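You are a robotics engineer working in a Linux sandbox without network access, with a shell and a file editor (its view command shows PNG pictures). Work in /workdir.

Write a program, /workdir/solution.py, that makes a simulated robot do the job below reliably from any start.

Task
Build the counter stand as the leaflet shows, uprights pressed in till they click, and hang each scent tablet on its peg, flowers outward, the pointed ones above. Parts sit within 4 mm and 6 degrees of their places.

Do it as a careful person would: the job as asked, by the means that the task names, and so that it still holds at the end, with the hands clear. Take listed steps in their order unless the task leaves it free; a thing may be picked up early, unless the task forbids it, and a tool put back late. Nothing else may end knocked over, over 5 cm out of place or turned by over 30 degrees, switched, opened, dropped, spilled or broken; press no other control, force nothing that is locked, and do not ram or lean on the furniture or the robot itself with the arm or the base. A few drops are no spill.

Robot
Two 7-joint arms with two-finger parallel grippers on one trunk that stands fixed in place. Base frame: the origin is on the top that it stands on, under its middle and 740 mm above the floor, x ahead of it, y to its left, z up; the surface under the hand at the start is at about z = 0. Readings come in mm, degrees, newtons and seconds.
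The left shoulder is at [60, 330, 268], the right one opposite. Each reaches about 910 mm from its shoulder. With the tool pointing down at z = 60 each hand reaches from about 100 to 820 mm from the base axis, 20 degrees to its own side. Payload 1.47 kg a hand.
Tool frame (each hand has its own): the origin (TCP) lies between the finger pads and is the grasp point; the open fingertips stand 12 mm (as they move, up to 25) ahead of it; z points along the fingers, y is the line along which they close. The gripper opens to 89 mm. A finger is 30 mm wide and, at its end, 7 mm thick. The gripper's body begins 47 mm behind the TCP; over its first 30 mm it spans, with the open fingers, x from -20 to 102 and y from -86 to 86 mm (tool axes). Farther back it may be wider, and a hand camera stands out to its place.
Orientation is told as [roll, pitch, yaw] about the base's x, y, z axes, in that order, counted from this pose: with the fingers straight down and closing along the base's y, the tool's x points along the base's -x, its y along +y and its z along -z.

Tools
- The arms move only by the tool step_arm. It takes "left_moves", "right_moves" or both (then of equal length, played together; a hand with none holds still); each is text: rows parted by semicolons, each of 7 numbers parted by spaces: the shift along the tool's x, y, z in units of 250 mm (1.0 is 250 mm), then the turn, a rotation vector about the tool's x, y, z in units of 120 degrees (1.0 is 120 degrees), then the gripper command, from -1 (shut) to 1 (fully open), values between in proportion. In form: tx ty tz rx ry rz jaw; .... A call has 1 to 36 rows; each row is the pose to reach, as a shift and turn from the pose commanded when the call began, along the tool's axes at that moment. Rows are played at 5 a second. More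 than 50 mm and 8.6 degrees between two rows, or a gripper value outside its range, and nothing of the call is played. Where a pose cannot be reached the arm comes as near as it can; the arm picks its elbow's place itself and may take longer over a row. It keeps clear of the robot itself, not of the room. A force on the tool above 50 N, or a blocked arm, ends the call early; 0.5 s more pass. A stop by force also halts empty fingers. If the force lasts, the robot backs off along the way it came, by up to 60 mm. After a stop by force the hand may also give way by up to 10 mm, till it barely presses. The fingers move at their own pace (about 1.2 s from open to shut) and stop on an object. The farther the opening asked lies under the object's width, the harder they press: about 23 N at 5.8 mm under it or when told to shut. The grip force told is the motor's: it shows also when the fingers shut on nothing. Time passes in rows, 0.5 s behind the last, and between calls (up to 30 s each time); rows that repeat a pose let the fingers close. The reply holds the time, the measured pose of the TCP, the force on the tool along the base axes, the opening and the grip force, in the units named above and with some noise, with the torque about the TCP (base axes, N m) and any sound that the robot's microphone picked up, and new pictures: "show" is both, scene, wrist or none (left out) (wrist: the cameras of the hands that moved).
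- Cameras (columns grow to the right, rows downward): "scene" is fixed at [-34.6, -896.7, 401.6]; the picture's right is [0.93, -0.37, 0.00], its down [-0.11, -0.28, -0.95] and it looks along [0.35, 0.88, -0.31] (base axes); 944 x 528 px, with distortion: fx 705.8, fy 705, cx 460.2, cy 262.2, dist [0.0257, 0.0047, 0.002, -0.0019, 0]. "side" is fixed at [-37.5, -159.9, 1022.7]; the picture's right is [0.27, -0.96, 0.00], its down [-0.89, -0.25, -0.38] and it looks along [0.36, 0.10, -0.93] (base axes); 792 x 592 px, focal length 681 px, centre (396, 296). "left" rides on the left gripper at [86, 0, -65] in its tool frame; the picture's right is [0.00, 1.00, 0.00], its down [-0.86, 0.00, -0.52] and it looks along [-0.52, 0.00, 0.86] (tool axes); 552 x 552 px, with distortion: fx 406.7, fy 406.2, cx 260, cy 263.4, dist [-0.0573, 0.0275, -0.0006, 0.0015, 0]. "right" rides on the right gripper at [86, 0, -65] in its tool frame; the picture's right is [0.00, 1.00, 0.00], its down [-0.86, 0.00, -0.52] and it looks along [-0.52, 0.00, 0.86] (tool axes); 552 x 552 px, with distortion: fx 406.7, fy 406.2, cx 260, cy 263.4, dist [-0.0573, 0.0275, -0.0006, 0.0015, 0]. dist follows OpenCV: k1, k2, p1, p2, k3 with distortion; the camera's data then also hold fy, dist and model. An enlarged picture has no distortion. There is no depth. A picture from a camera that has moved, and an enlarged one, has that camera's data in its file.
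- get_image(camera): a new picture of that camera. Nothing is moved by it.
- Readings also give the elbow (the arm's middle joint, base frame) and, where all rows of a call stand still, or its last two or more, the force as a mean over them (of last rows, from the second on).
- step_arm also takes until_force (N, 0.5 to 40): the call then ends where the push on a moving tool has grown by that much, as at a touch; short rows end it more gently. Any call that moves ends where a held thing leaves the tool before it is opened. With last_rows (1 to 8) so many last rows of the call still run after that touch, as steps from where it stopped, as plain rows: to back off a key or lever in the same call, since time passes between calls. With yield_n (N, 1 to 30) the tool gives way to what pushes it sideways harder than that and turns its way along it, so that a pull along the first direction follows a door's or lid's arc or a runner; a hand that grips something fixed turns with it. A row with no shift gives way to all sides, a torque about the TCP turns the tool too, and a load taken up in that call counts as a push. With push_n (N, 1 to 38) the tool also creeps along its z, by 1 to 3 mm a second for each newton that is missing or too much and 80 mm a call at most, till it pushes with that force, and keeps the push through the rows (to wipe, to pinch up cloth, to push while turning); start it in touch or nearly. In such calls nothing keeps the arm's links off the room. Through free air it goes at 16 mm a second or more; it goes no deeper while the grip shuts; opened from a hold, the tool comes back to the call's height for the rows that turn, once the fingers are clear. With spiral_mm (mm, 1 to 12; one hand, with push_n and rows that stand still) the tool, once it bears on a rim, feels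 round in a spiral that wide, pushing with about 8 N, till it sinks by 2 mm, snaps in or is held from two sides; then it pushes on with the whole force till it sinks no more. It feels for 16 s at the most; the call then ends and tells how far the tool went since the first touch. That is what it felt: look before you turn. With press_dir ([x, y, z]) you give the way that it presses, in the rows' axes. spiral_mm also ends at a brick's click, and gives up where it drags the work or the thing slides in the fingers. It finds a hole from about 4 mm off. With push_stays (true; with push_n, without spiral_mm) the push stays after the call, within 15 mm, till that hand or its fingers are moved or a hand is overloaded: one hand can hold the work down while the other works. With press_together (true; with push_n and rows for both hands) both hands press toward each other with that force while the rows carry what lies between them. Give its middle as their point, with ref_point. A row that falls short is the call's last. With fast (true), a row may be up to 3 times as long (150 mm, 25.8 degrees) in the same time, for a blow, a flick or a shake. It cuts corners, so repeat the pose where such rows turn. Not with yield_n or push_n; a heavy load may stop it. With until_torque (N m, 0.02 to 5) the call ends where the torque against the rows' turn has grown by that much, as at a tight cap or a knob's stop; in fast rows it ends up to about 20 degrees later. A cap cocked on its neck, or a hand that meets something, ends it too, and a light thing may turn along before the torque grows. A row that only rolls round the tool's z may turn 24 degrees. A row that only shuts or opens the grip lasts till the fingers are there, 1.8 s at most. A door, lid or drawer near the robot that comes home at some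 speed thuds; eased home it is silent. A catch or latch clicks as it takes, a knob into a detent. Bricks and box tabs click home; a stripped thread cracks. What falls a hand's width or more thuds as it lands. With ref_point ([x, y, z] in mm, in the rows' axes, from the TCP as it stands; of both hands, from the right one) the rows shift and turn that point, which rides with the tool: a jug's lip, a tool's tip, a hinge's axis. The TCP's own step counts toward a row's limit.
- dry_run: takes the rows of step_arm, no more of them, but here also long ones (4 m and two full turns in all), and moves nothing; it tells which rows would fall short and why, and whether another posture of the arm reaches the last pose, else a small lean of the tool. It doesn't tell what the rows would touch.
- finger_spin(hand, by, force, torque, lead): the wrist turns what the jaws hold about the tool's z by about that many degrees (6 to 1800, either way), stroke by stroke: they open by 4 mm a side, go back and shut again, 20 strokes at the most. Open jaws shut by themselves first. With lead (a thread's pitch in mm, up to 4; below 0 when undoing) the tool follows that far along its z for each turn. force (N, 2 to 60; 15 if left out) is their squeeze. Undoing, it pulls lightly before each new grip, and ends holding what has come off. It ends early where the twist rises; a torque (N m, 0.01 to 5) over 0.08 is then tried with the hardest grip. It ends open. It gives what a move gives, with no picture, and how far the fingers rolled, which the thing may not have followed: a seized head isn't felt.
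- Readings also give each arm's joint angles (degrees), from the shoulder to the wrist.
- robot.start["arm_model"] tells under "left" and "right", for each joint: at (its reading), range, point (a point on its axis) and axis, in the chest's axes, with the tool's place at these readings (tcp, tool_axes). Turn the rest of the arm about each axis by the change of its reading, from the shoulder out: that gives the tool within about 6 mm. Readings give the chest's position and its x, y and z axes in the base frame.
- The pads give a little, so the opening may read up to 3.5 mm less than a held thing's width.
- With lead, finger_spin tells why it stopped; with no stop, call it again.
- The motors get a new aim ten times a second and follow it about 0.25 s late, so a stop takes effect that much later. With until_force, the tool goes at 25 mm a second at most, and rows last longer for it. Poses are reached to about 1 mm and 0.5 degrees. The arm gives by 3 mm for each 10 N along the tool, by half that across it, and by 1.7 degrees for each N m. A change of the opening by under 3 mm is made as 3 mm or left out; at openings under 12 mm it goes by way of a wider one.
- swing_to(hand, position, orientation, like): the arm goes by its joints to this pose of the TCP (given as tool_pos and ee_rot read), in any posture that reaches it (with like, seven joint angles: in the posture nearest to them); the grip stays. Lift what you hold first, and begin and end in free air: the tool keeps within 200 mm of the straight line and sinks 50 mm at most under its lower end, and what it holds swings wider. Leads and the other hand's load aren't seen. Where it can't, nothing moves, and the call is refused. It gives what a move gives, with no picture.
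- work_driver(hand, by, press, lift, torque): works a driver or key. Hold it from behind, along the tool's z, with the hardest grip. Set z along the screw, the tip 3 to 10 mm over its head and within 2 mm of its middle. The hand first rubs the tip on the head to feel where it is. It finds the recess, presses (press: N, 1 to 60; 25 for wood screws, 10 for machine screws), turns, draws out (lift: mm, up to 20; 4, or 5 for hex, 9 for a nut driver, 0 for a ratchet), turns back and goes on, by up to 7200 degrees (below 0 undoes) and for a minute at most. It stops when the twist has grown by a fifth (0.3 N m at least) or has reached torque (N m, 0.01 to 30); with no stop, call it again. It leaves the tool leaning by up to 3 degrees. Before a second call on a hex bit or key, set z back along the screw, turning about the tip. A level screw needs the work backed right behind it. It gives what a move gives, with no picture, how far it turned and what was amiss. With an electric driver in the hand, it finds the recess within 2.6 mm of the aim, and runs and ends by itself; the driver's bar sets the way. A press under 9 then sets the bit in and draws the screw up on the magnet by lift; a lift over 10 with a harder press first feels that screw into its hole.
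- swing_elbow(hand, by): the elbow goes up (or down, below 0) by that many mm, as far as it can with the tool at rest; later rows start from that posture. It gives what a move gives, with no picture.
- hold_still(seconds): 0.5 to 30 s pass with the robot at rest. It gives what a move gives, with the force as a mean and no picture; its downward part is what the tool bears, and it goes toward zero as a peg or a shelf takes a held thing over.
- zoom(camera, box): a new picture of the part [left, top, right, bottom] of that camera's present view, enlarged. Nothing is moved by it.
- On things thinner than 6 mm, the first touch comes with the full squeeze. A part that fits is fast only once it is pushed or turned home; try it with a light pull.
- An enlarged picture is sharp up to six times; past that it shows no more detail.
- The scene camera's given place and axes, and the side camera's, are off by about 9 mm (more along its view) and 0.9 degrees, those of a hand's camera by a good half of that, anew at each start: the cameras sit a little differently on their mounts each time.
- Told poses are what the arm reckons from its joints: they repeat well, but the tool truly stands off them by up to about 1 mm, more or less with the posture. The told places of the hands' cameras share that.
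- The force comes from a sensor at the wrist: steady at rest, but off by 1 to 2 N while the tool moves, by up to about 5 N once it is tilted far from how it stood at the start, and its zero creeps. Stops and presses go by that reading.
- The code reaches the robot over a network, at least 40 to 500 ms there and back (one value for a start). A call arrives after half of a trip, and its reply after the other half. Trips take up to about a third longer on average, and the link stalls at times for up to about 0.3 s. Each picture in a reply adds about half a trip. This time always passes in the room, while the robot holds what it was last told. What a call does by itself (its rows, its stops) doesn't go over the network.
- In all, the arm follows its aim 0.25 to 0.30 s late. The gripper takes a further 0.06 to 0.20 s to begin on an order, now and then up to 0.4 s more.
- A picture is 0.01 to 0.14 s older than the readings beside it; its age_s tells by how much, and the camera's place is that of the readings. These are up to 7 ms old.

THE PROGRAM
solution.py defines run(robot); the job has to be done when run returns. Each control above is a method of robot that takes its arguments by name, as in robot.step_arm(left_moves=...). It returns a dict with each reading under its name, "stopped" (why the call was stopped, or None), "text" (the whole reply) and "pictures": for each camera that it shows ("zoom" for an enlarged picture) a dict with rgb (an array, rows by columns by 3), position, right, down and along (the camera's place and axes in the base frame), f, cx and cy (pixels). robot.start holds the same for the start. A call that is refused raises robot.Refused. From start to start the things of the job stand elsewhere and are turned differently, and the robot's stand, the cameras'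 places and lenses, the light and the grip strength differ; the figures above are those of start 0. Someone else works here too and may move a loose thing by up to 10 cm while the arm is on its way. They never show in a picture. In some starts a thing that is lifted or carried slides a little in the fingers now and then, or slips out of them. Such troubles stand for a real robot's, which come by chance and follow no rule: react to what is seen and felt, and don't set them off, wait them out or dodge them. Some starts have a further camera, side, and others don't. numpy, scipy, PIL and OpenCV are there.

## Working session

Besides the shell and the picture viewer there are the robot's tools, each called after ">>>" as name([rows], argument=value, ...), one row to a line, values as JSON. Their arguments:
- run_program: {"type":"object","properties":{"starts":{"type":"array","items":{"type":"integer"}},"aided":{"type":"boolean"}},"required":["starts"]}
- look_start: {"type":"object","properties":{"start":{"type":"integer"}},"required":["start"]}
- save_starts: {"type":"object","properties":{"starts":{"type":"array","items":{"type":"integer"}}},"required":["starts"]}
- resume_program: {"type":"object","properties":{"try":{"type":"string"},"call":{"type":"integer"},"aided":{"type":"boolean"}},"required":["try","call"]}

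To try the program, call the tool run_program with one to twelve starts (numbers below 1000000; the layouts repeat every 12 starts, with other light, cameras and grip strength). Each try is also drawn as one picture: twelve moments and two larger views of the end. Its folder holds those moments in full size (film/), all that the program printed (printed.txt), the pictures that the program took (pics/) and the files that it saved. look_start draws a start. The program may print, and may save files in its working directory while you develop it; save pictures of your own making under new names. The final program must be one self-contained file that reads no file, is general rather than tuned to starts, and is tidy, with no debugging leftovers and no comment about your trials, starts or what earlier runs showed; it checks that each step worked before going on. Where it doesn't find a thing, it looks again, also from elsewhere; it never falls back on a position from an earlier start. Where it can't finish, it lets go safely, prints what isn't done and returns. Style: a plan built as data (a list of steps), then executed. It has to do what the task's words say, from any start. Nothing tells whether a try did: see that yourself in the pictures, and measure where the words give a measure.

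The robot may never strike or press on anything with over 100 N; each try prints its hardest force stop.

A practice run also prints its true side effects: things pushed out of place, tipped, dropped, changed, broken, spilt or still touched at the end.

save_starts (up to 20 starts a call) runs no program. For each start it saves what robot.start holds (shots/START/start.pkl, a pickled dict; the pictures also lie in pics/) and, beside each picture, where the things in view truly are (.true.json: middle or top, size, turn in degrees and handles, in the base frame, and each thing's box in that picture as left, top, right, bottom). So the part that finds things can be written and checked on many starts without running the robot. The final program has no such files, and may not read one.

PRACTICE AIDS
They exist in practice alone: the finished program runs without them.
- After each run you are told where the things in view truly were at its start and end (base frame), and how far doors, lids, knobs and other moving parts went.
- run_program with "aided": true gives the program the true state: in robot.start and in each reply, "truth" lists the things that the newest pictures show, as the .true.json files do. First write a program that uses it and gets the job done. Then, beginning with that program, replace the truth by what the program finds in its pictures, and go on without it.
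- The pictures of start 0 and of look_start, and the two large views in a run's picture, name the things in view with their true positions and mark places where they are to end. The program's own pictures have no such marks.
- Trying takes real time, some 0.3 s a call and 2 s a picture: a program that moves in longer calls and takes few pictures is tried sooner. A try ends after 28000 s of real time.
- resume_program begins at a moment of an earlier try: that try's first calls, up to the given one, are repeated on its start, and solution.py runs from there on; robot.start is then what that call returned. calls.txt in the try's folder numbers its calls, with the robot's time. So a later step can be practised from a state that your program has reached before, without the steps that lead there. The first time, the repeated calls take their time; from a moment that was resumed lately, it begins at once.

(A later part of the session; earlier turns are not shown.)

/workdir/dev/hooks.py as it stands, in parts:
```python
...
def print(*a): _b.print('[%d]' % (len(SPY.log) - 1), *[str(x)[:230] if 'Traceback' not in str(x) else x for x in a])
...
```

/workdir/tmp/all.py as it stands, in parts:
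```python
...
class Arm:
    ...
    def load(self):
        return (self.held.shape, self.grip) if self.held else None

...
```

>>> run_program(starts=[160,161,162,163,164,165,166,167], aided=true)

```text
start 160: the program ran to its end; ended at 914 s after 415 calls; force stops 0; side effects: none; picture: runs/028_start160/film.png
truly, at the start (base frame, mm): marble stand base middle [387.0, -31.0, 12.0], turned -100.0 degrees; plain peg rail middle [255.0, -26.0, 11.0], turned -90.0 degrees; arched scent tablet middle [358.0, -334.0, 37.0], turned -93.0 degrees; arched scent tablet middle [255.0, -261.0, 37.0], turned -93.0 degrees; arched scent tablet middle [415.0, -269.0, 37.0], turned -93.0 degrees; arched scent tablet middle [305.0, -332.0, 37.0], turned -93.0 degrees; slotted peg rail middle [617.0, 161.0, 11.0], turned 72.0 degrees; pointed scent tablet middle [252.0, -329.0, 37.0], turned -93.0 degrees; pointed scent tablet middle [411.0, -337.0, 37.0], turned -93.0 degrees; pointed scent tablet middle [308.0, -264.0, 37.0], turned -93.0 degrees; pointed scent tablet middle [362.0, -266.0, 37.0], turned -93.0 degrees; header sign middle [212.0, 268.0, 31.0], turned -113.0 degrees; short upright middle [419.0, 300.0, 65.0], turned -70.0 degrees; short upright middle [439.0, 247.0, 65.0], turned -70.0 degrees; tall upright middle [466.0, 317.0, 107.0], turned -70.0 degrees; tall upright middle [486.0, 264.0, 107.0], turned -70.0 degrees
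truly, at the end (base frame, mm): marble stand base middle [386.0, -31.0, 12.0], turned -100.0 degrees; plain peg rail middle [362.0, -27.0, 113.0], turned -100.0 degrees; arched scent tablet middle [374.0, 66.0, 89.0], turned -100.0 degrees; arched scent tablet middle [363.0, 5.0, 89.0], turned -100.0 degrees; arched scent tablet middle [352.0, -57.0, 89.0], turned -100.0 degrees; arched scent tablet middle [341.0, -117.0, 89.0], turned -100.0 degrees; slotted peg rail middle [415.0, -36.0, 197.0], turned -100.0 degrees; pointed scent tablet middle [427.0, 57.0, 173.0], turned -100.0 degrees; pointed scent tablet middle [416.0, -4.0, 173.0], turned -100.0 degrees; pointed scent tablet middle [405.0, -65.0, 173.0], turned -100.0 degrees; pointed scent tablet middle [395.0, -126.0, 173.0], turned -100.0 degrees; header sign middle [427.0, -38.0, 224.0], turned -100.0 degrees; short upright middle [399.0, 107.0, 65.0], turned 34.0 degrees; short upright middle [350.0, -165.0, 65.0], turned -103.0 degrees; tall upright middle [403.0, -174.0, 107.0], turned -123.0 degrees; tall upright middle [452.0, 97.0, 107.0], turned -73.0 degrees
[200] mount the pink arched tablet: the eyelet didn't go over the peg
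[377]    swing off [ 19.    0.1  15.1  95.7 -15.1  83.7 -48.4] [ 34.5   0.  -34.5   0.    0.1  -0.1  -0.1]
[409]    swing off [ 72.9  -1.6  -0.1 100.2 -19.8  85.3 -77.8] [-16.6  -0.2  16.4   0.1   0.5  -0.2  -0.6]
[414]    swing off [-103.5    1.9   48.7   94.8   -4.4   83.1   38. ] [ 15.6  -0.4 -16.1  -0.    0.7  -0.1  -0.6]
[415] The stand is built and the tablets are hung.
[415] robot time 913.8 cpu 183

start 161: the program ran to its end; ended at 1064 s after 459 calls; force stops 0; side effects: none; picture: runs/028_start161/film.png
truly, at the start (base frame, mm): marble stand base middle [367.0, -5.0, 12.0], turned -84.0 degrees; plain peg rail middle [193.0, 68.0, 11.0], turned 77.0 degrees; arched scent tablet middle [286.0, -342.0, 37.0], turned -85.0 degrees; arched scent tablet middle [174.0, -283.0, 37.0], turned -85.0 degrees; arched scent tablet middle [334.0, -270.0, 37.0], turned -85.0 degrees; arched scent tablet middle [232.0, -347.0, 37.0], turned -85.0 degrees; slotted peg rail middle [482.0, -20.0, 11.0], turned -90.0 degrees; pointed scent tablet middle [180.0, -351.0, 37.0], turned -85.0 degrees; pointed scent tablet middle [339.0, -338.0, 37.0], turned -85.0 degrees; pointed scent tablet middle [227.0, -279.0, 37.0], turned -85.0 degrees; pointed scent tablet middle [281.0, -274.0, 37.0], turned -85.0 degrees; header sign middle [290.0, 265.0, 31.0], turned -86.0 degrees; short upright middle [374.0, 276.0, 65.0], turned -82.0 degrees; short upright middle [382.0, 220.0, 65.0], turned -82.0 degrees; tall upright middle [424.0, 282.0, 107.0], turned -82.0 degrees; tall upright middle [431.0, 227.0, 107.0], turned -82.0 degrees
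truly, at the end (base frame, mm): marble stand base middle [367.0, -5.0, 12.0], turned -84.0 degrees; plain peg rail middle [342.0, -8.0, 113.0], turned -84.0 degrees; arched scent tablet middle [327.0, 84.0, 89.0], turned -83.0 degrees; arched scent tablet middle [335.0, 22.0, 89.0], turned -84.0 degrees; arched scent tablet middle [341.0, -39.0, 89.0], turned -84.0 degrees; arched scent tablet middle [348.0, -101.0, 89.0], turned -84.0 degrees; slotted peg rail middle [396.0, -2.0, 197.0], turned -84.0 degrees; pointed scent tablet middle [383.0, 90.0, 173.0], turned -84.0 degrees; pointed scent tablet middle [389.0, 28.0, 173.0], turned -84.0 degrees; pointed scent tablet middle [395.0, -33.0, 173.0], turned -84.0 degrees; pointed scent tablet middle [402.0, -95.0, 173.0], turned -84.0 degrees; header sign middle [408.0, -1.0, 224.0], turned -84.0 degrees; short upright middle [370.0, -144.0, 65.0], turned -93.0 degrees; short upright middle [341.0, 131.0, 65.0], turned -75.0 degrees; tall upright middle [424.0, -138.0, 107.0], turned -130.0 degrees; tall upright middle [394.0, 136.0, 107.0], turned -46.0 degrees
[373]    swing off [-4.8  1.  19.1 97.8 -3.6 78.6 56.9] [ 31.6  -0.2 -32.1   0.1   0.6  -0.1  -0.5]
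[459] The stand is built and the tablets are hung.
[459] robot time 1063.8 cpu 194

start 162: the program ran to its end; ended at 1020 s after 486 calls; force stops 0; side effects: none; picture: runs/028_start162/film.png
truly, at the start (base frame, mm): marble stand base middle [324.0, -136.0, 12.0], turned -83.0 degrees; plain peg rail middle [155.0, 3.0, 11.0], turned 74.0 degrees; arched scent tablet middle [281.0, -450.0, 37.0], turned -97.0 degrees; arched scent tablet middle [182.0, -370.0, 37.0], turned -97.0 degrees; arched scent tablet middle [341.0, -388.0, 37.0], turned -97.0 degrees; arched scent tablet middle [227.0, -443.0, 37.0], turned -97.0 degrees; slotted peg rail middle [477.0, -115.0, 11.0], turned -92.0 degrees; pointed scent tablet middle [175.0, -437.0, 37.0], turned -97.0 degrees; pointed scent tablet middle [334.0, -456.0, 37.0], turned -97.0 degrees; pointed scent tablet middle [235.0, -376.0, 37.0], turned -97.0 degrees; pointed scent tablet middle [289.0, -382.0, 37.0], turned -97.0 degrees; header sign middle [285.0, 128.0, 31.0], turned -79.0 degrees; short upright middle [411.0, 171.0, 65.0], turned -81.0 degrees; short upright middle [420.0, 116.0, 65.0], turned -81.0 degrees; tall upright middle [460.0, 179.0, 107.0], turned -81.0 degrees; tall upright middle [469.0, 124.0, 107.0], turned -81.0 degrees
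truly, at the end (base frame, mm): marble stand base middle [324.0, -136.0, 12.0], turned -83.0 degrees; plain peg rail middle [299.0, -139.0, 113.0], turned -83.0 degrees; arched scent tablet middle [283.0, -47.0, 89.0], turned -83.0 degrees; arched scent tablet middle [290.0, -109.0, 89.0], turned -82.0 degrees; arched scent tablet middle [298.0, -170.0, 89.0], turned -82.0 degrees; arched scent tablet middle [306.0, -232.0, 89.0], turned -83.0 degrees; slotted peg rail middle [352.0, -132.0, 197.0], turned -83.0 degrees; pointed scent tablet middle [336.0, -40.0, 173.0], turned -82.0 degrees; pointed scent tablet middle [345.0, -101.0, 173.0], turned -83.0 degrees; pointed scent tablet middle [354.0, -163.0, 173.0], turned -82.0 degrees; pointed scent tablet middle [360.0, -224.0, 173.0], turned -83.0 degrees; header sign middle [364.0, -130.0, 224.0], turned -83.0 degrees; short upright middle [330.0, -274.0, 65.0], turned -126.0 degrees; short upright middle [294.0, 0.0, 65.0], turned -11.0 degrees; tall upright middle [383.0, -267.0, 107.0], turned -73.0 degrees; tall upright middle [348.0, 7.0, 107.0], turned -19.0 degrees
[290]    swing off [-105.6    1.8   49.4   99.3   -1.1   83.6   60. ] [ 15.7  -0.2 -15.8  -0.1   0.3   0.2  -0.1]
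[486] The stand is built and the tablets are hung.
[486] robot time 1019.7 cpu 195

start 163: the program ran to its end; ended at 866 s after 400 calls; force stops 0; side effects: none; picture: runs/028_start163/film.png
truly, at the start (base frame, mm): marble stand base middle [371.0, -18.0, 12.0], turned -86.0 degrees; plain peg rail middle [208.0, -36.0, 11.0], turned -87.0 degrees; arched scent tablet middle [444.0, -351.0, 37.0], turned -53.0 degrees; arched scent tablet middle [317.0, -361.0, 37.0], turned -53.0 degrees; arched scent tablet middle [446.0, -265.0, 37.0], turned -53.0 degrees; arched scent tablet middle [401.0, -383.0, 37.0], turned -53.0 degrees; slotted peg rail middle [493.0, -46.0, 11.0], turned -90.0 degrees; pointed scent tablet middle [358.0, -415.0, 37.0], turned -53.0 degrees; pointed scent tablet middle [486.0, -319.0, 37.0], turned -53.0 degrees; pointed scent tablet middle [360.0, -329.0, 37.0], turned -53.0 degrees; pointed scent tablet middle [403.0, -297.0, 37.0], turned -53.0 degrees; header sign middle [269.0, 267.0, 31.0], turned -96.0 degrees; short upright middle [436.0, 279.0, 65.0], turned -108.0 degrees; short upright middle [419.0, 226.0, 65.0], turned -108.0 degrees; tall upright middle [484.0, 264.0, 107.0], turned -108.0 degrees; tall upright middle [466.0, 211.0, 107.0], turned -108.0 degrees
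truly, at the end (base frame, mm): marble stand base middle [371.0, -18.0, 12.0], turned -86.0 degrees; plain peg rail middle [346.0, -19.0, 113.0], turned -86.0 degrees; arched scent tablet middle [335.0, 73.0, 89.0], turned -86.0 degrees; arched scent tablet middle [340.0, 11.0, 89.0], turned -86.0 degrees; arched scent tablet middle [343.0, -50.0, 89.0], turned -87.0 degrees; arched scent tablet middle [347.0, -112.0, 89.0], turned -87.0 degrees; slotted peg rail middle [400.0, -15.0, 197.0], turned -86.0 degrees; pointed scent tablet middle [389.0, 77.0, 174.0], turned -86.0 degrees; pointed scent tablet middle [394.0, 15.0, 174.0], turned -86.0 degrees; pointed scent tablet middle [397.0, -47.0, 174.0], turned -86.0 degrees; pointed scent tablet middle [402.0, -108.0, 174.0], turned -86.0 degrees; header sign middle [413.0, -14.0, 224.0], turned -86.0 degrees; short upright middle [368.0, -156.0, 65.0], turned -115.0 degrees; short upright middle [351.0, 119.0, 65.0], turned -153.0 degrees; tall upright middle [422.0, -153.0, 107.0], turned -140.0 degrees; tall upright middle [405.0, 123.0, 107.0], turned -123.0 degrees
[400] The stand is built and the tablets are hung.
[400] robot time 866.4 cpu 181

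start 164: the program ran to its end; ended at 858 s after 391 calls; force stops 0; side effects: none; picture: runs/028_start164/film.png
truly, at the start (base frame, mm): marble stand base middle [360.0, 74.0, 12.0], turned -94.0 degrees; plain peg rail middle [167.0, 55.0, 11.0], turned 112.0 degrees; arched scent tablet middle [348.0, -266.0, 37.0], turned -107.0 degrees; arched scent tablet middle [265.0, -170.0, 37.0], turned -107.0 degrees; arched scent tablet middle [419.0, -216.0, 37.0], turned -107.0 degrees; arched scent tablet middle [297.0, -250.0, 37.0], turned -107.0 degrees; slotted peg rail middle [489.0, 63.0, 11.0], turned -88.0 degrees; pointed scent tablet middle [246.0, -235.0, 37.0], turned -107.0 degrees; pointed scent tablet middle [399.0, -281.0, 37.0], turned -107.0 degrees; pointed scent tablet middle [316.0, -185.0, 37.0], turned -107.0 degrees; pointed scent tablet middle [368.0, -201.0, 37.0], turned -107.0 degrees; header sign middle [364.0, 360.0, 31.0], turned -82.0 degrees; short upright middle [504.0, 341.0, 65.0], turned -68.0 degrees; short upright middle [525.0, 289.0, 65.0], turned -68.0 degrees; tall upright middle [550.0, 360.0, 107.0], turned -68.0 degrees; tall upright middle [571.0, 308.0, 107.0], turned -68.0 degrees
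truly, at the end (base frame, mm): marble stand base middle [359.0, 74.0, 12.0], turned -93.0 degrees; plain peg rail middle [334.0, 75.0, 113.0], turned -93.0 degrees; arched scent tablet middle [334.0, 168.0, 89.0], turned -94.0 degrees; arched scent tablet middle [331.0, 107.0, 89.0], turned -93.0 degrees; arched scent tablet middle [327.0, 45.0, 89.0], turned -93.0 degrees; arched scent tablet middle [323.0, -17.0, 89.0], turned -94.0 degrees; slotted peg rail middle [388.0, 73.0, 197.0], turned -93.0 degrees; pointed scent tablet middle [388.0, 166.0, 173.0], turned -93.0 degrees; pointed scent tablet middle [385.0, 104.0, 173.0], turned -93.0 degrees; pointed scent tablet middle [381.0, 42.0, 173.0], turned -93.0 degrees; pointed scent tablet middle [377.0, -19.0, 173.0], turned -93.0 degrees; header sign middle [400.0, 72.0, 224.0], turned -94.0 degrees; short upright middle [355.0, 213.0, 65.0], turned -148.0 degrees; short upright middle [339.0, -63.0, 65.0], turned -95.0 degrees; tall upright middle [393.0, -66.0, 107.0], turned -108.0 degrees; tall upright middle [409.0, 209.0, 107.0], turned -120.0 degrees
[124]    swing off [ 54.6   0.5   0.1 105.3   0.   74.1  27.1] [-24.6   0.3  25.   -0.3  -0.3   0.4   0.6]
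[125]    swing off [ 54.6   1.7   0.1 112.1   0.   66.1  27.1] [-24.6   0.5  25.   -0.3  -1.    0.3   0.5]
[391] The stand is built and the tablets are hung.
[391] robot time 857.8 cpu 187

start 165: the program ran to its end; ended at 890 s after 412 calls; force stops 0; side effects: none; picture: runs/028_start165/film.png
truly, at the start (base frame, mm): marble stand base middle [383.0, -17.0, 12.0], turned -93.0 degrees; plain peg rail middle [150.0, -20.0, 11.0], turned 117.0 degrees; arched scent tablet middle [399.0, -313.0, 37.0], turned -97.0 degrees; arched scent tablet middle [301.0, -232.0, 37.0], turned -97.0 degrees; arched scent tablet middle [460.0, -252.0, 37.0], turned -97.0 degrees; arched scent tablet middle [345.0, -306.0, 37.0], turned -97.0 degrees; slotted peg rail middle [608.0, 169.0, 11.0], turned 79.0 degrees; pointed scent tablet middle [293.0, -299.0, 37.0], turned -97.0 degrees; pointed scent tablet middle [451.0, -320.0, 37.0], turned -97.0 degrees; pointed scent tablet middle [354.0, -239.0, 37.0], turned -97.0 degrees; pointed scent tablet middle [408.0, -246.0, 37.0], turned -97.0 degrees; header sign middle [290.0, 236.0, 31.0], turned -104.0 degrees; short upright middle [382.0, 290.0, 65.0], turned -96.0 degrees; short upright middle [377.0, 234.0, 65.0], turned -96.0 degrees; tall upright middle [432.0, 285.0, 107.0], turned -96.0 degrees; tall upright middle [426.0, 229.0, 107.0], turned -96.0 degrees
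truly, at the end (base frame, mm): marble stand base middle [383.0, -17.0, 12.0], turned -93.0 degrees; plain peg rail middle [358.0, -16.0, 113.0], turned -92.0 degrees; arched scent tablet middle [357.0, 77.0, 89.0], turned -93.0 degrees; arched scent tablet middle [354.0, 15.0, 89.0], turned -92.0 degrees; arched scent tablet middle [351.0, -47.0, 89.0], turned -92.0 degrees; arched scent tablet middle [349.0, -109.0, 89.0], turned -93.0 degrees; slotted peg rail middle [412.0, -17.0, 197.0], turned -93.0 degrees; pointed scent tablet middle [411.0, 76.0, 174.0], turned -93.0 degrees; pointed scent tablet middle [408.0, 14.0, 174.0], turned -92.0 degrees; pointed scent tablet middle [406.0, -48.0, 174.0], turned -92.0 degrees; pointed scent tablet middle [403.0, -110.0, 174.0], turned -92.0 degrees; header sign middle [424.0, -18.0, 224.0], turned -93.0 degrees; short upright middle [365.0, -154.0, 65.0], turned -99.0 degrees; short upright middle [377.0, 122.0, 65.0], turned -133.0 degrees; tall upright middle [431.0, 119.0, 107.0], turned -116.0 degrees; tall upright middle [419.0, -156.0, 107.0], turned -93.0 degrees
[52]    swing off [-74.7  -2.1  29.4  98.4   1.7  84.1  89.3] [-15.4  -0.6  14.9   0.1   0.7  -0.1  -0.5]
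[142] mount the plain rail: it isn't where it was
[412] The stand is built and the tablets are hung.
[412] robot time 890.1 cpu 195

start 166: the program ran to its end; ended at 1085 s after 454 calls; force stops 0; side effects: none; picture: runs/028_start166/film.png
truly, at the start (base frame, mm): marble stand base middle [369.0, 73.0, 12.0], turned -90.0 degrees; plain peg rail middle [173.0, 107.0, 11.0], turned 58.0 degrees; arched scent tablet middle [269.0, -219.0, 37.0], turned -78.0 degrees; arched scent tablet middle [149.0, -176.0, 37.0], turned -78.0 degrees; arched scent tablet middle [306.0, -141.0, 37.0], turned -78.0 degrees; arched scent tablet middle [216.0, -231.0, 37.0], turned -78.0 degrees; slotted peg rail middle [475.0, 85.0, 11.0], turned -87.0 degrees; pointed scent tablet middle [164.0, -242.0, 37.0], turned -78.0 degrees; pointed scent tablet middle [320.0, -208.0, 37.0], turned -78.0 degrees; pointed scent tablet middle [201.0, -164.0, 37.0], turned -78.0 degrees; pointed scent tablet middle [254.0, -153.0, 37.0], turned -78.0 degrees; header sign middle [327.0, 349.0, 31.0], turned -77.0 degrees; short upright middle [506.0, 344.0, 65.0], turned -70.0 degrees; short upright middle [525.0, 292.0, 65.0], turned -70.0 degrees; tall upright middle [553.0, 361.0, 107.0], turned -70.0 degrees; tall upright middle [572.0, 309.0, 107.0], turned -70.0 degrees
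truly, at the end (base frame, mm): marble stand base middle [369.0, 73.0, 12.0], turned -90.0 degrees; plain peg rail middle [344.0, 73.0, 113.0], turned -90.0 degrees; arched scent tablet middle [339.0, 166.0, 89.0], turned -90.0 degrees; arched scent tablet middle [339.0, 104.0, 89.0], turned -90.0 degrees; arched scent tablet middle [340.0, 42.0, 89.0], turned -90.0 degrees; arched scent tablet middle [340.0, -20.0, 89.0], turned -90.0 degrees; slotted peg rail middle [398.0, 74.0, 197.0], turned -90.0 degrees; pointed scent tablet middle [393.0, 167.0, 174.0], turned -90.0 degrees; pointed scent tablet middle [393.0, 105.0, 174.0], turned -90.0 degrees; pointed scent tablet middle [394.0, 43.0, 174.0], turned -90.0 degrees; pointed scent tablet middle [393.0, -19.0, 174.0], turned -90.0 degrees; header sign middle [411.0, 74.0, 224.0], turned -90.0 degrees; short upright middle [357.0, 211.0, 65.0], turned 175.0 degrees; short upright middle [357.0, -65.0, 65.0], turned -118.0 degrees; tall upright middle [411.0, -65.0, 107.0], turned -84.0 degrees; tall upright middle [411.0, 211.0, 107.0], turned -124.0 degrees
[3]    swing off [-57.7   1.7  30.1  92.8  -0.6  87.  -25. ] [ 15.   -0.1 -15.5  -0.2   0.6   0.1  -0.5]
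[24]    swing off [-51.7   1.5  32.3  96.8  -2.6  83.5   3.4] [ 33.9  -0.6 -34.4   0.4   0.9  -0.4  -0.7]
[163] mount the slotted rail: it stands otherwise than was planned for
[454] The stand is built and the tablets are hung.
[454] robot time 1085.1 cpu 195

start 167: the program ran to its end; ended at 883 s after 403 calls; force stops 0; side effects: none; picture: runs/028_start167/film.png
truly, at the start (base frame, mm): marble stand base middle [363.0, 89.0, 12.0], turned -89.0 degrees; plain peg rail middle [189.0, 117.0, 11.0], turned 113.0 degrees; arched scent tablet middle [255.0, -202.0, 37.0], turned -94.0 degrees; arched scent tablet middle [153.0, -127.0, 37.0], turned -94.0 degrees; arched scent tablet middle [312.0, -137.0, 37.0], turned -94.0 degrees; arched scent tablet middle [201.0, -198.0, 37.0], turned -94.0 degrees; slotted peg rail middle [470.0, 78.0, 11.0], turned -92.0 degrees; pointed scent tablet middle [148.0, -195.0, 37.0], turned -94.0 degrees; pointed scent tablet middle [308.0, -205.0, 37.0], turned -94.0 degrees; pointed scent tablet middle [206.0, -130.0, 37.0], turned -94.0 degrees; pointed scent tablet middle [260.0, -134.0, 37.0], turned -94.0 degrees; header sign middle [221.0, 354.0, 31.0], turned -117.0 degrees; short upright middle [495.0, 363.0, 65.0], turned -112.0 degrees; short upright middle [474.0, 311.0, 65.0], turned -112.0 degrees; tall upright middle [541.0, 345.0, 107.0], turned -112.0 degrees; tall upright middle [520.0, 293.0, 107.0], turned -112.0 degrees
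truly, at the end (base frame, mm): marble stand base middle [363.0, 89.0, 12.0], turned -89.0 degrees; plain peg rail middle [338.0, 88.0, 113.0], turned -89.0 degrees; arched scent tablet middle [332.0, 181.0, 89.0], turned -89.0 degrees; arched scent tablet middle [333.0, 119.0, 89.0], turned -89.0 degrees; arched scent tablet middle [333.0, 57.0, 89.0], turned -89.0 degrees; arched scent tablet middle [336.0, -5.0, 89.0], turned -90.0 degrees; slotted peg rail middle [392.0, 90.0, 197.0], turned -89.0 degrees; pointed scent tablet middle [386.0, 182.0, 173.0], turned -89.0 degrees; pointed scent tablet middle [387.0, 120.0, 173.0], turned -89.0 degrees; pointed scent tablet middle [388.0, 59.0, 173.0], turned -89.0 degrees; pointed scent tablet middle [388.0, -3.0, 173.0], turned -89.0 degrees; header sign middle [404.0, 90.0, 224.0], turned 91.0 degrees; short upright middle [353.0, -50.0, 65.0], turned -167.0 degrees; short upright middle [350.0, 226.0, 65.0], turned -57.0 degrees; tall upright middle [404.0, 227.0, 107.0], turned -165.0 degrees; tall upright middle [407.0, -49.0, 107.0], turned -117.0 degrees
[126]    swing off [ 51.9   0.1   0.5 105.9   0.   73.9  29.1] [-23.6   0.1  23.6  -0.1  -0.1   0.2   0.2]
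[127]    swing off [ 51.9   1.3   0.5 112.7  -0.   65.9  29.1] [-23.5   0.3  23.7  -0.1  -0.8   0.2   0.7]
[403] The stand is built and the tablets are hung.
[403] robot time 882.7 cpu 180
```

View /workdir/runs/028_start167/film.png

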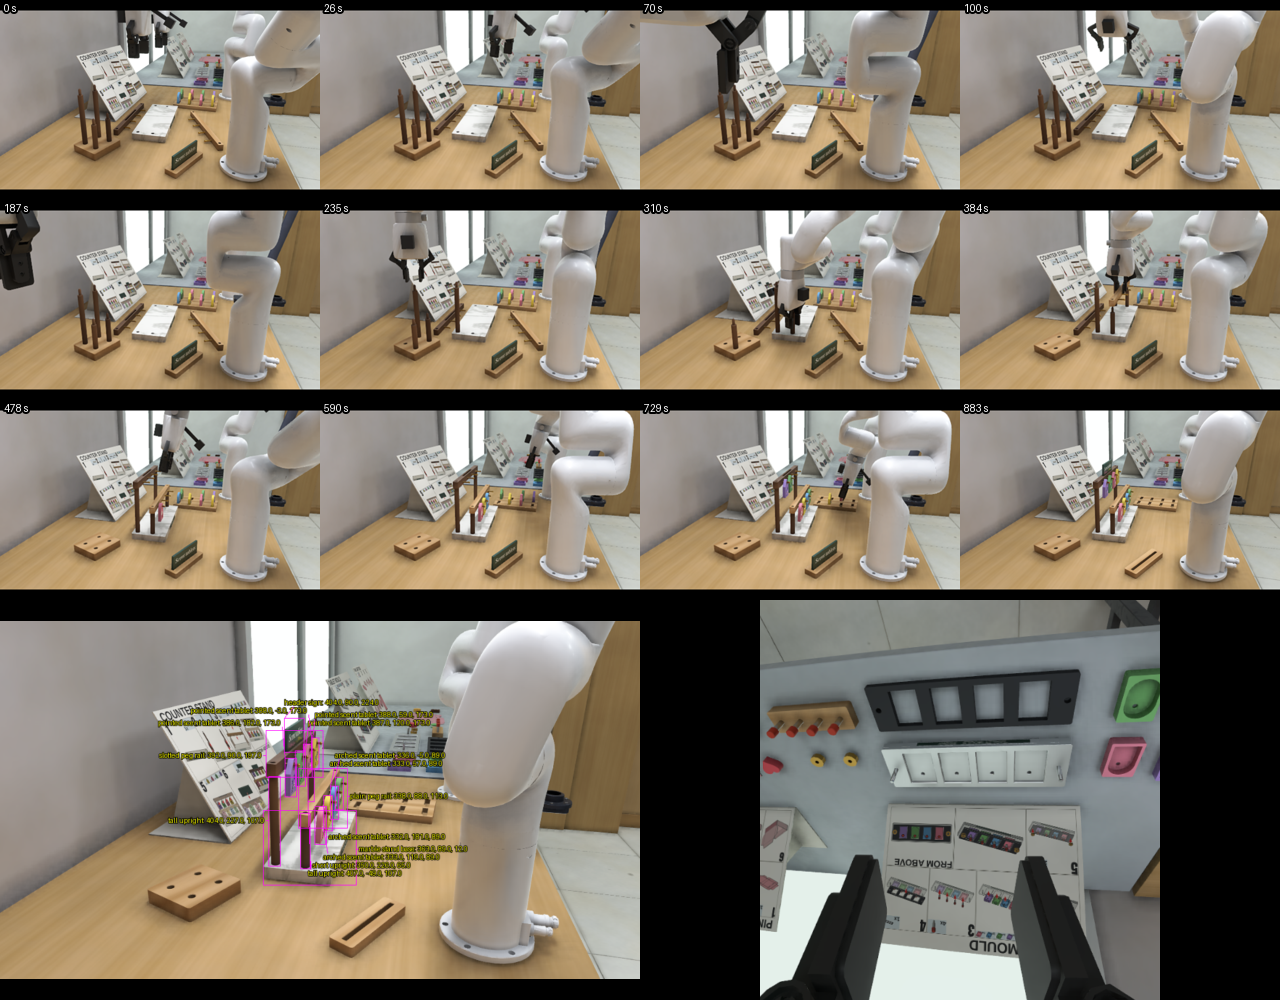

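```bash
cd /workdir; ls runs/028_start167 runs/028_start167/film; ls runs/028_start167/pics | tail -5; python3 - <<'E'
import json,glob
f=sorted(glob.glob('shots/0/pics/*.true.json')+glob.glob('shots/0/*.true.json'))
print(f)
d=json.load(open(f[0])); print(json.dumps(d)[:3000])
E
```

```text
runs/028_start167:
calls.txt
film
film.png
log.pkl
pics
printed.txt
rec.pkl
solution.py
states.pkl

runs/028_start167/film:
00_0s.png
01_26s.png
02_70s.png
03_100s.png
04_187s.png
05_235s.png
06_310s.png
07_384s.png
08_478s.png
09_590s.png
10_729s.png
11_883s.png
438_left.png
441_left.json
441_left.png
443_left.json
443_left.png
['shots/0/pics/000_left.true.json', 'shots/0/pics/000_right.true.json', 'shots/0/pics/000_scene.true.json', 'shots/0/pics/000_side.true.json']
{"time_s": 0.0, "things": [{"name": "marble stand base", "centre": [354.0, -73.0, 12.0], "size": [310.0, 120.0, 24.0], "yaw": -87.0, "tilt": 0, "foot_top_z": [0.0, 24.0], "box": [-34, -31, 175, 131]}, {"name": "plain peg rail", "centre": [145.0, -10.0, 11.0], "size": [300.0, 44.0, 22.0], "yaw": -81.0, "tilt": 0, "foot_top_z": [0.0, 22.0]}, {"name": "arched scent tablet", "centre": [266.0, -389.0, 37.0], "size": [42.0, 10.0, 62.0], "yaw": -99.0, "tilt": 0, "foot_top_z": [6.0, 68.0]}, {"name": "arched scent tablet", "centre": [171.0, -306.0, 37.0], "size": [42.0, 10.0, 62.0], "yaw": -99.0, "tilt": 0, "foot_top_z": [6.0, 68.0]}, {"name": "arched scent tablet", "centre": [329.0, -330.0, 37.0], "size": [42.0, 10.0, 62.0], "yaw": -99.0, "tilt": 0, "foot_top_z": [6.0, 68.0]}, {"name": "arched scent tablet", "centre": [212.0, -381.0, 37.0], "size": [42.0, 10.0, 62.0], "yaw": -99.0, "tilt": 0, "foot_top_z": [6.0, 68.0]}, {"name": "slotted peg rail", "centre": [527.0, 98.0, 11.0], "size": [300.0, 44.0, 22.0], "yaw": -78.0, "tilt":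 0, "foot_top_z": [0.0, 22.0], "box": [49, 207, 375, 306]}, {"name": "pointed scent tablet", "centre": [160.0, -373.0, 37.0], "size": [42.0, 10.0, 62.0], "yaw": -99.0, "tilt": 0, "foot_top_z": [6.0, 68.0]}, {"name": "pointed scent tablet", "centre": [318.0, -398.0, 37.0], "size": [42.0, 10.0, 62.0], "yaw": -99.0, "tilt": 0, "foot_top_z": [6.0, 68.0]}, {"name": "pointed scent tablet", "centre": [223.0, -314.0, 37.0], "size": [42.0, 10.0, 62.0], "yaw": -99.0, "tilt": 0, "foot_top_z": [6.0, 68.0]}, {"name": "pointed scent tablet", "centre": [276.0, -322.0, 37.0], "size": [42.0, 10.0, 62.0], "yaw": -99.0, "tilt": 0, "foot_top_z": [6.0, 68.0]}, {"name": "header sign", "centre": [214.0, 229.0, 31.0], "size": [120.0, 6.0, 50.0], "yaw": -112.0, "tilt": 0, "foot_top_z": [6.0, 56.0]}, {"name": "short upright", "centre": [341.0, 262.0, 65.0], "size": [16.0, 16.0, 114.0], "yaw": -93.0, "tilt": 0, "foot_top_z": [8.0, 122.0], "box": [417, -17, 517, 24]}, {"name": "short upright", "centre": [338.0, 206.0, 65.0], "size": [16.0, 16.0, 114.0], "yaw": -93.0, "tilt": 0, "foot_top_z": [8.0, 122.0], "box": [332, -23, 393, 18]}, {"name": "tall upright", "centre": [391.0, 259.0, 107.0], "size": [16.0, 16.0, 198.0], "yaw": -93.0, "tilt": 0, "foot_top_z": [8.0, 206.0], "box": [400, 78, 556, 177]}, {"name": "tall upright", "centre": [388.0, 203.0, 107.0], "size": [16.0, 16.0, 198.0], "yaw": -93.0, "tilt": 0, "foot_top_z": [8.0, 206.0], "box": [323, 73, 436, 174]}]}
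```

```bash
cd /workdir; python3 - <<'E'
import glob,cv2,numpy as np
ims=[]
for d in ('028_start167','028_start166'):
    f=sorted(glob.glob(f'runs/{d}/pics/*.png'))[-2:]
    ims.append(np.hstack([cv2.imread(x) for x in f]))
cv2.imwrite('tmp/a.png',np.vstack(ims))
E
```

```text
(no output)
```

View /workdir/tmp/a.png

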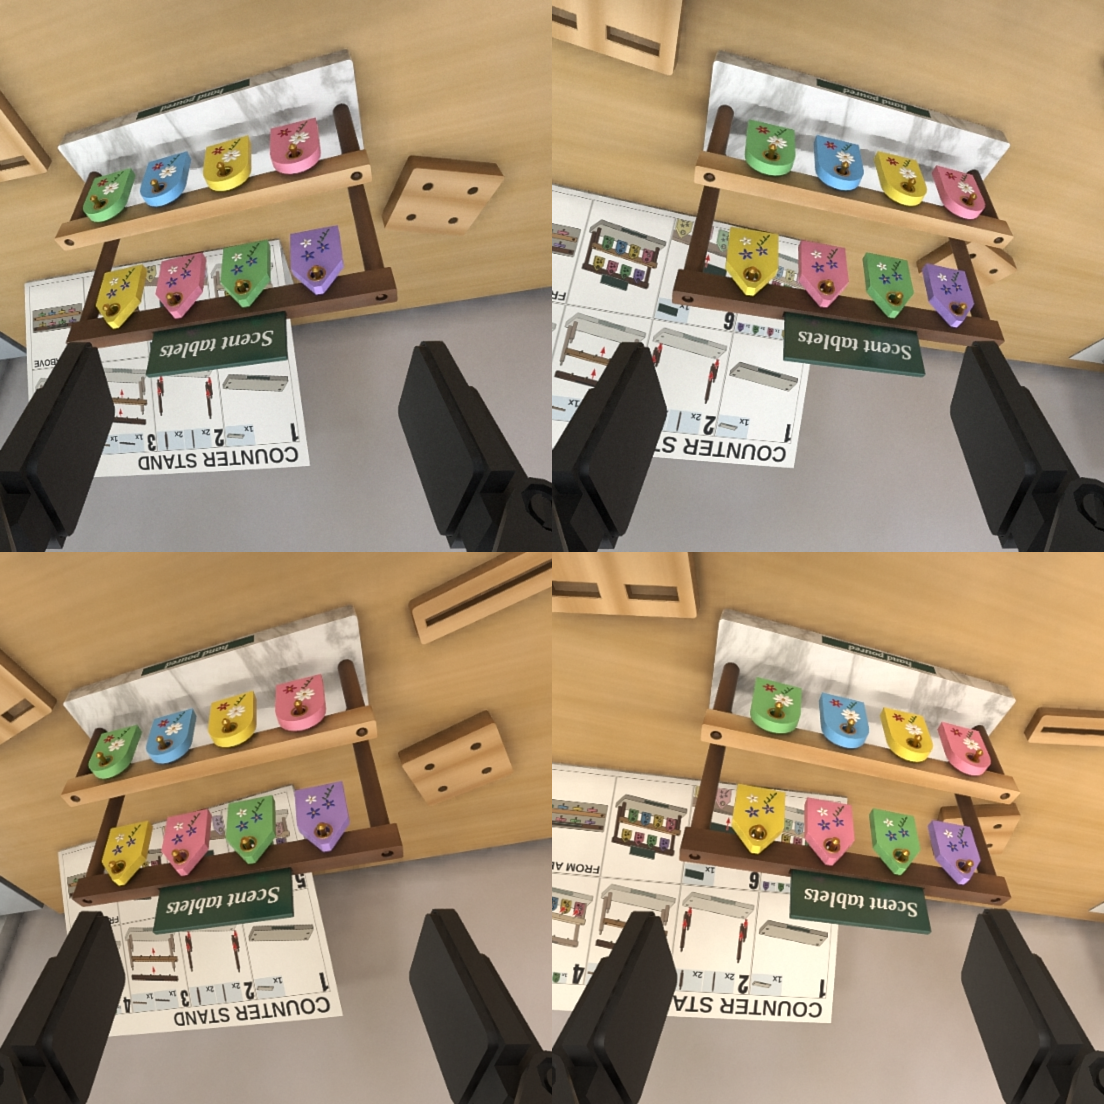

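```bash
cd /workdir; cat src/08_planning.py
```

```text
# ---------------------------------------------------------------- choosing grasps and ways

HOVER_HEIGHTS = (25, 65, 110)
LEAST_GAP = 1.0
LEVEL = 0.1   # the most that the fingers may point upward


@dataclass
class Way:
    """Straight moves of the tool that begin and end in free air, and the posture to begin in."""
    cost: float
    joints: np.ndarray
    poses: list
    part_pose: np.ndarray


def backed_off(part, grip, tool):
    """The tool's pose drawn back along the fingers till they are clear of the part."""
    balls = carry_balls(grip, part.shape.balls)
    near = balls[np.abs(balls[:, 0]) < 16 + balls[:, 3] + 20]
    return tool @ move_by(0, 0, (near[:, 2] - near[:, 3]).min() - 35)


class Planner:
    """Finds ways for the arms that keep clear of what the scene holds."""

    def __init__(self, rig, scene):
        self.rig, self.scene = rig, scene
        self.daring = 0.0   # grows with each setback, so that the next choices are other ones

    def whim(self):
        return self.daring * self.rig.random.normal()

    def room(self, arm, *without):
        other = self.rig.other(arm)
        return Solids.join([self.scene.room(*without), TOP, other.solids(PARKED)])

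    def easiest_posture(self, arm, poses, room):
        """The easiest posture with the tool at one of the poses, of which earlier ones are preferred."""
        hand = arm.hand(arm.width, arm.load)
        options = [(arm.strain(joints) + 0.5 * rank + self.whim(), joints, pose)
                   for rank, pose in enumerate(poses) for joints in arm.postures(pose)]
        for _, joints, pose in sorted(options, key=lambda option: option[0]):
            if next(arm.gaps(joints, room, hand)) > 15:
                return joints, pose
        raise NoWay("the arm can't get there")

    def best_way(self, arm, options, room, hands):
        """Of (clearance, poses, part's pose), the best that the arm can follow, from as far as it can.

        The way begins and ends some way up, or else back along the fingers; hands are the
        balls that fill the hand as it comes and as it goes.
        """
        def promise(option):
            strain = min(map(arm.strain, arm.postures(option[1][0])), default=np.inf)
            return strain - min(option[0], 8) + self.whim()
        for gap, poses, part_pose in sorted(options, key=promise)[:10]:
            for outward in (Z, -poses[0][:3, 2]):
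                way = None
                for height in HOVER_HEIGHTS:
                    whole = [shifted(poses[0], height * outward), *poses, shifted(poses[-1], height * outward)]
                    if min(hand_gap(hands[0], whole[:2], room), hand_gap(hands[1], whole[-2:], room)) < 2:
                        break
                    path = line_up(arm, whole, room)
                    if path is None or way and arm.strain(path) > way.cost + min(gap, 8) + 2:
                        break
                    way = Way(arm.strain(path) - min(gap, 8), path[0], whole, part_pose)
                if way:
                    return way
        return None

    def way_to_take(self, arm, part, pose, grasp):
        """The way to a grasp of the part at this pose, and out again with it."""
        room, grip, options = self.room(arm, part), inv(grasp.tool), []
        with_part = Solids.join([room, part.shape.solids.at(pose)])
        hands = arm.hand(grasp.opening), arm.hand(grasp.width, (part.shape, grip))
        seated = part.miss(pose, part.goal)[0] < 22
        out = [part.goal[:3, :3] @ offset for offset in part.way_in[::-1]] if seated else [35 * Z]
        for turned in (pose @ spin for spin in part.turns):
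            tool = turned @ grasp.tool
            if tool[2, 2] > LEVEL:
                continue
            near = backed_off(part, grip, tool)
            gap = hand_gap(hands[0], [near, tool], with_part)
            if gap > LEAST_GAP:
                options.append((gap, [near, tool, *(shifted(tool, shift) for shift in out)], turned))
        return self.best_way(arm, options, room, hands)

    def way_to_leave(self, arm, part, grip, width, goal, way_in):
        """The way to bring a held part to a goal by these offsets, and to go from it."""
        room, options = self.room(arm, part), []
        with_part = Solids.join([room, part.shape.solids.at(goal)])
        hands = arm.hand(width, (part.shape, grip)), arm.hand(width + part.release)
        for turned in (goal @ spin for spin in part.turns):
            poses = [shifted(turned @ inv(grip), goal[:3, :3] @ offset) for offset in way_in]
            if poses[-1][2, 2] > LEVEL:
                continue
            away = backed_off(part, grip, poses[-1])
            gap = hand_gap(hands[1], [away, poses[-1]], with_part)
            if gap > 0:
                gap = min(gap + 1, hand_gap(arm.hand(width), poses, room), hand_gap(hands[0], poses[:2], room) + 5)
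            if gap > LEAST_GAP:
                options.append((gap, [*poses, away], turned))
        return self.best_way(arm, options, room, hands)

    def way_to_seat(self, arm, part, grip, width):
        return self.way_to_leave(arm, part, grip, width, part.goal, part.way_in)

    def choose(self, part):
        """An arm, a grasp and the way to it, with the test that a stopover has to pass.

        Best is a grasp that reaches the seat. Else the part is first set down so that one
        does, or at least so that it can be stood up.
        """
        @functools.cache
        def to_seat(arm, grasp):
            return self.way_to_seat(arm, part, inv(grasp.tool), grasp.width)

        @functools.cache
        def takes(unusual):
            return [(grasp.cost + way.cost + 4 * arm.resting + self.whim(), arm, grasp, way)
                    for arm, grasp in pairs if (grasp.cost >= UNUSUAL) == unusual
                    and (way := self.way_to_take(arm, part, part.pose, grasp))]

        def mountable(pose):
            return any(to_seat(arm, grasp) and self.way_to_take(arm, part, pose, grasp)
                       for arm, grasp in pairs if grasp.cost < UNUSUAL)

        def raisable(pose):
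            return any(self.way_to_take(arm, part, pose, grasp) for arm, grasp in pairs if grasp.tool[2, 2] < -0.6)
        pairs = sorted(itertools.product(self.rig.arms, part.grasps), key=lambda pair: pair[1].cost)
        for suits, unusual in itertools.product((mountable, raisable), (False, True)):
            direct = [(cost + to_seat(arm, grasp).cost, arm, grasp, way)
                      for cost, arm, grasp, way in takes(unusual) if to_seat(arm, grasp)]
            for _, arm, grasp, way in sorted(direct or takes(unusual), key=lambda take: take[0]):
                if direct or self.way_to_stopover(arm, part, inv(grasp.tool), grasp.width, suits):
                    return arm, grasp, way, suits
        raise NoWay("no grasp was found that leads to its place")

    def free_spots(self, arm, part):
        """Places on the table with plenty of room about them, the handiest for the arm first."""
        room, handy = self.scene.room(part), arm.shoulder * (1, 0.6, 0) + 300 * X
        radius = norm(part.shape.centre) + 10
        spots = [np.array([x, y, 0.0]) for x in range(180, 600, 30) for y in range(-390, 400, 30)
                 if np.hypot(x - arm.shoulder[0], abs(y) - abs(arm.shoulder[1])) > 170]
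        gaps = [room.gap(np.array([[*spot[:2], z, radius] for z in (20, 120)])) for spot in spots]
        chosen = []
        for spot, gap in sorted(zip(spots, gaps), key=lambda entry: norm(entry[0] - handy) - 8 * (entry[1] + self.whim())):
            if gap > 10 and all(norm(spot - other) > 100 for other in chosen):
                chosen.append(spot)
        return chosen[:4]

    def way_to_stopover(self, arm, part, grip, width, suits=None):
        """The way to put a held part back into its holder or down on the table, in a pose that suits.

        If any pose will do, the last resort is to lower it as it hangs under the hand.
        """
        rests = part.stopovers()
        if suits is None:
            hanging = tool_pose((0, 0, 0), (0, 0, 0))
            balls = carry_balls(hanging, arm.hand(width, (part.shape, grip)))
            rests.append(shifted(hanging @ grip, (2 - min(balls[:, 2] - balls[:, 3])) * Z))
        poses = [placed(*spot, yaw) @ rest for rest in rests
                 for spot in self.free_spots(arm, part) for yaw in (-90, -45, -135, 0, 180, 45, 135, 90)]
        goals = [(pose, [pose[2, :3] * z for z in (50, 8, 0)]) for pose in poses]
        for goal, way_in in [(part.home, part.way_in)] * (part.home is not None) + goals:
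            way = self.way_to_leave(arm, part, grip, width, goal, way_in)
            if way and (suits is None or suits(goal)):
                return way
        return None
```

```bash
cd /workdir; python3 - <<'E'
import pickle,glob
for d in sorted(glob.glob('runs/02[03458]_start*')):
    L=pickle.load(open(d+'/log.pkl','rb'))
    def get(r,n): return [t for t in r.get('truth',[]) if n in t['name']]
    s0=get(L[0][2],'sign'); last=[get(r,'sign') for _,_,r in L if isinstance(r,dict) and get(r,'sign')][-1]
    print(d[5:],s0[0]['yaw'] if s0 else None,last[0]['yaw'],end=' | ')
E
```

```text
020_start128 -82.0 -94.0 | 020_start129 -104.0 -104.0 | 020_start130 -77.0 -90.0 | 020_start131 -117.0 91.0 | 020_start132 -112.0 -87.0 | 020_start133 -58.0 -113.0 | 020_start134 -103.0 -86.0 | 020_start135 -87.0 -96.0 | 023_start136 -113.0 -100.0 | 023_start137 -86.0 -84.0 | 023_start138 -79.0 -83.0 | 023_start139 -96.0 -86.0 | 023_start140 -82.0 -94.0 | 023_start141 -104.0 -93.0 | 023_start142 -77.0 -90.0 | 023_start143 -117.0 91.0 | 024_start144 -112.0 -87.0 | 024_start145 -58.0 66.0 | 024_start146 -103.0 -86.0 | 024_start147 -87.0 -96.0 | 024_start148 -113.0 -100.0 | 024_start149 -86.0 -84.0 | 024_start150 -79.0 -82.0 | 024_start151 -96.0 -86.0 | 025_start152 -82.0 -94.0 | 025_start153 -104.0 -92.0 | 025_start154 -77.0 -90.0 | 025_start155 -117.0 91.0 | 025_start156 -112.0 -112.0 | 025_start157 -58.0 67.0 | 025_start158 -103.0 -86.0 | 025_start159 -87.0 -96.0 | 028_start160 -113.0 -100.0 | 028_start161 -86.0 -84.0 | 028_start162 -79.0 -83.0 | 028_start163 -96.0 -86.0 | 028_start164 -82.0 -94.0 | 028_start165 -104.0 -93.0 | 028_start166 -77.0 -90.0 | 028_start167 -117.0 91.0 | 
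```

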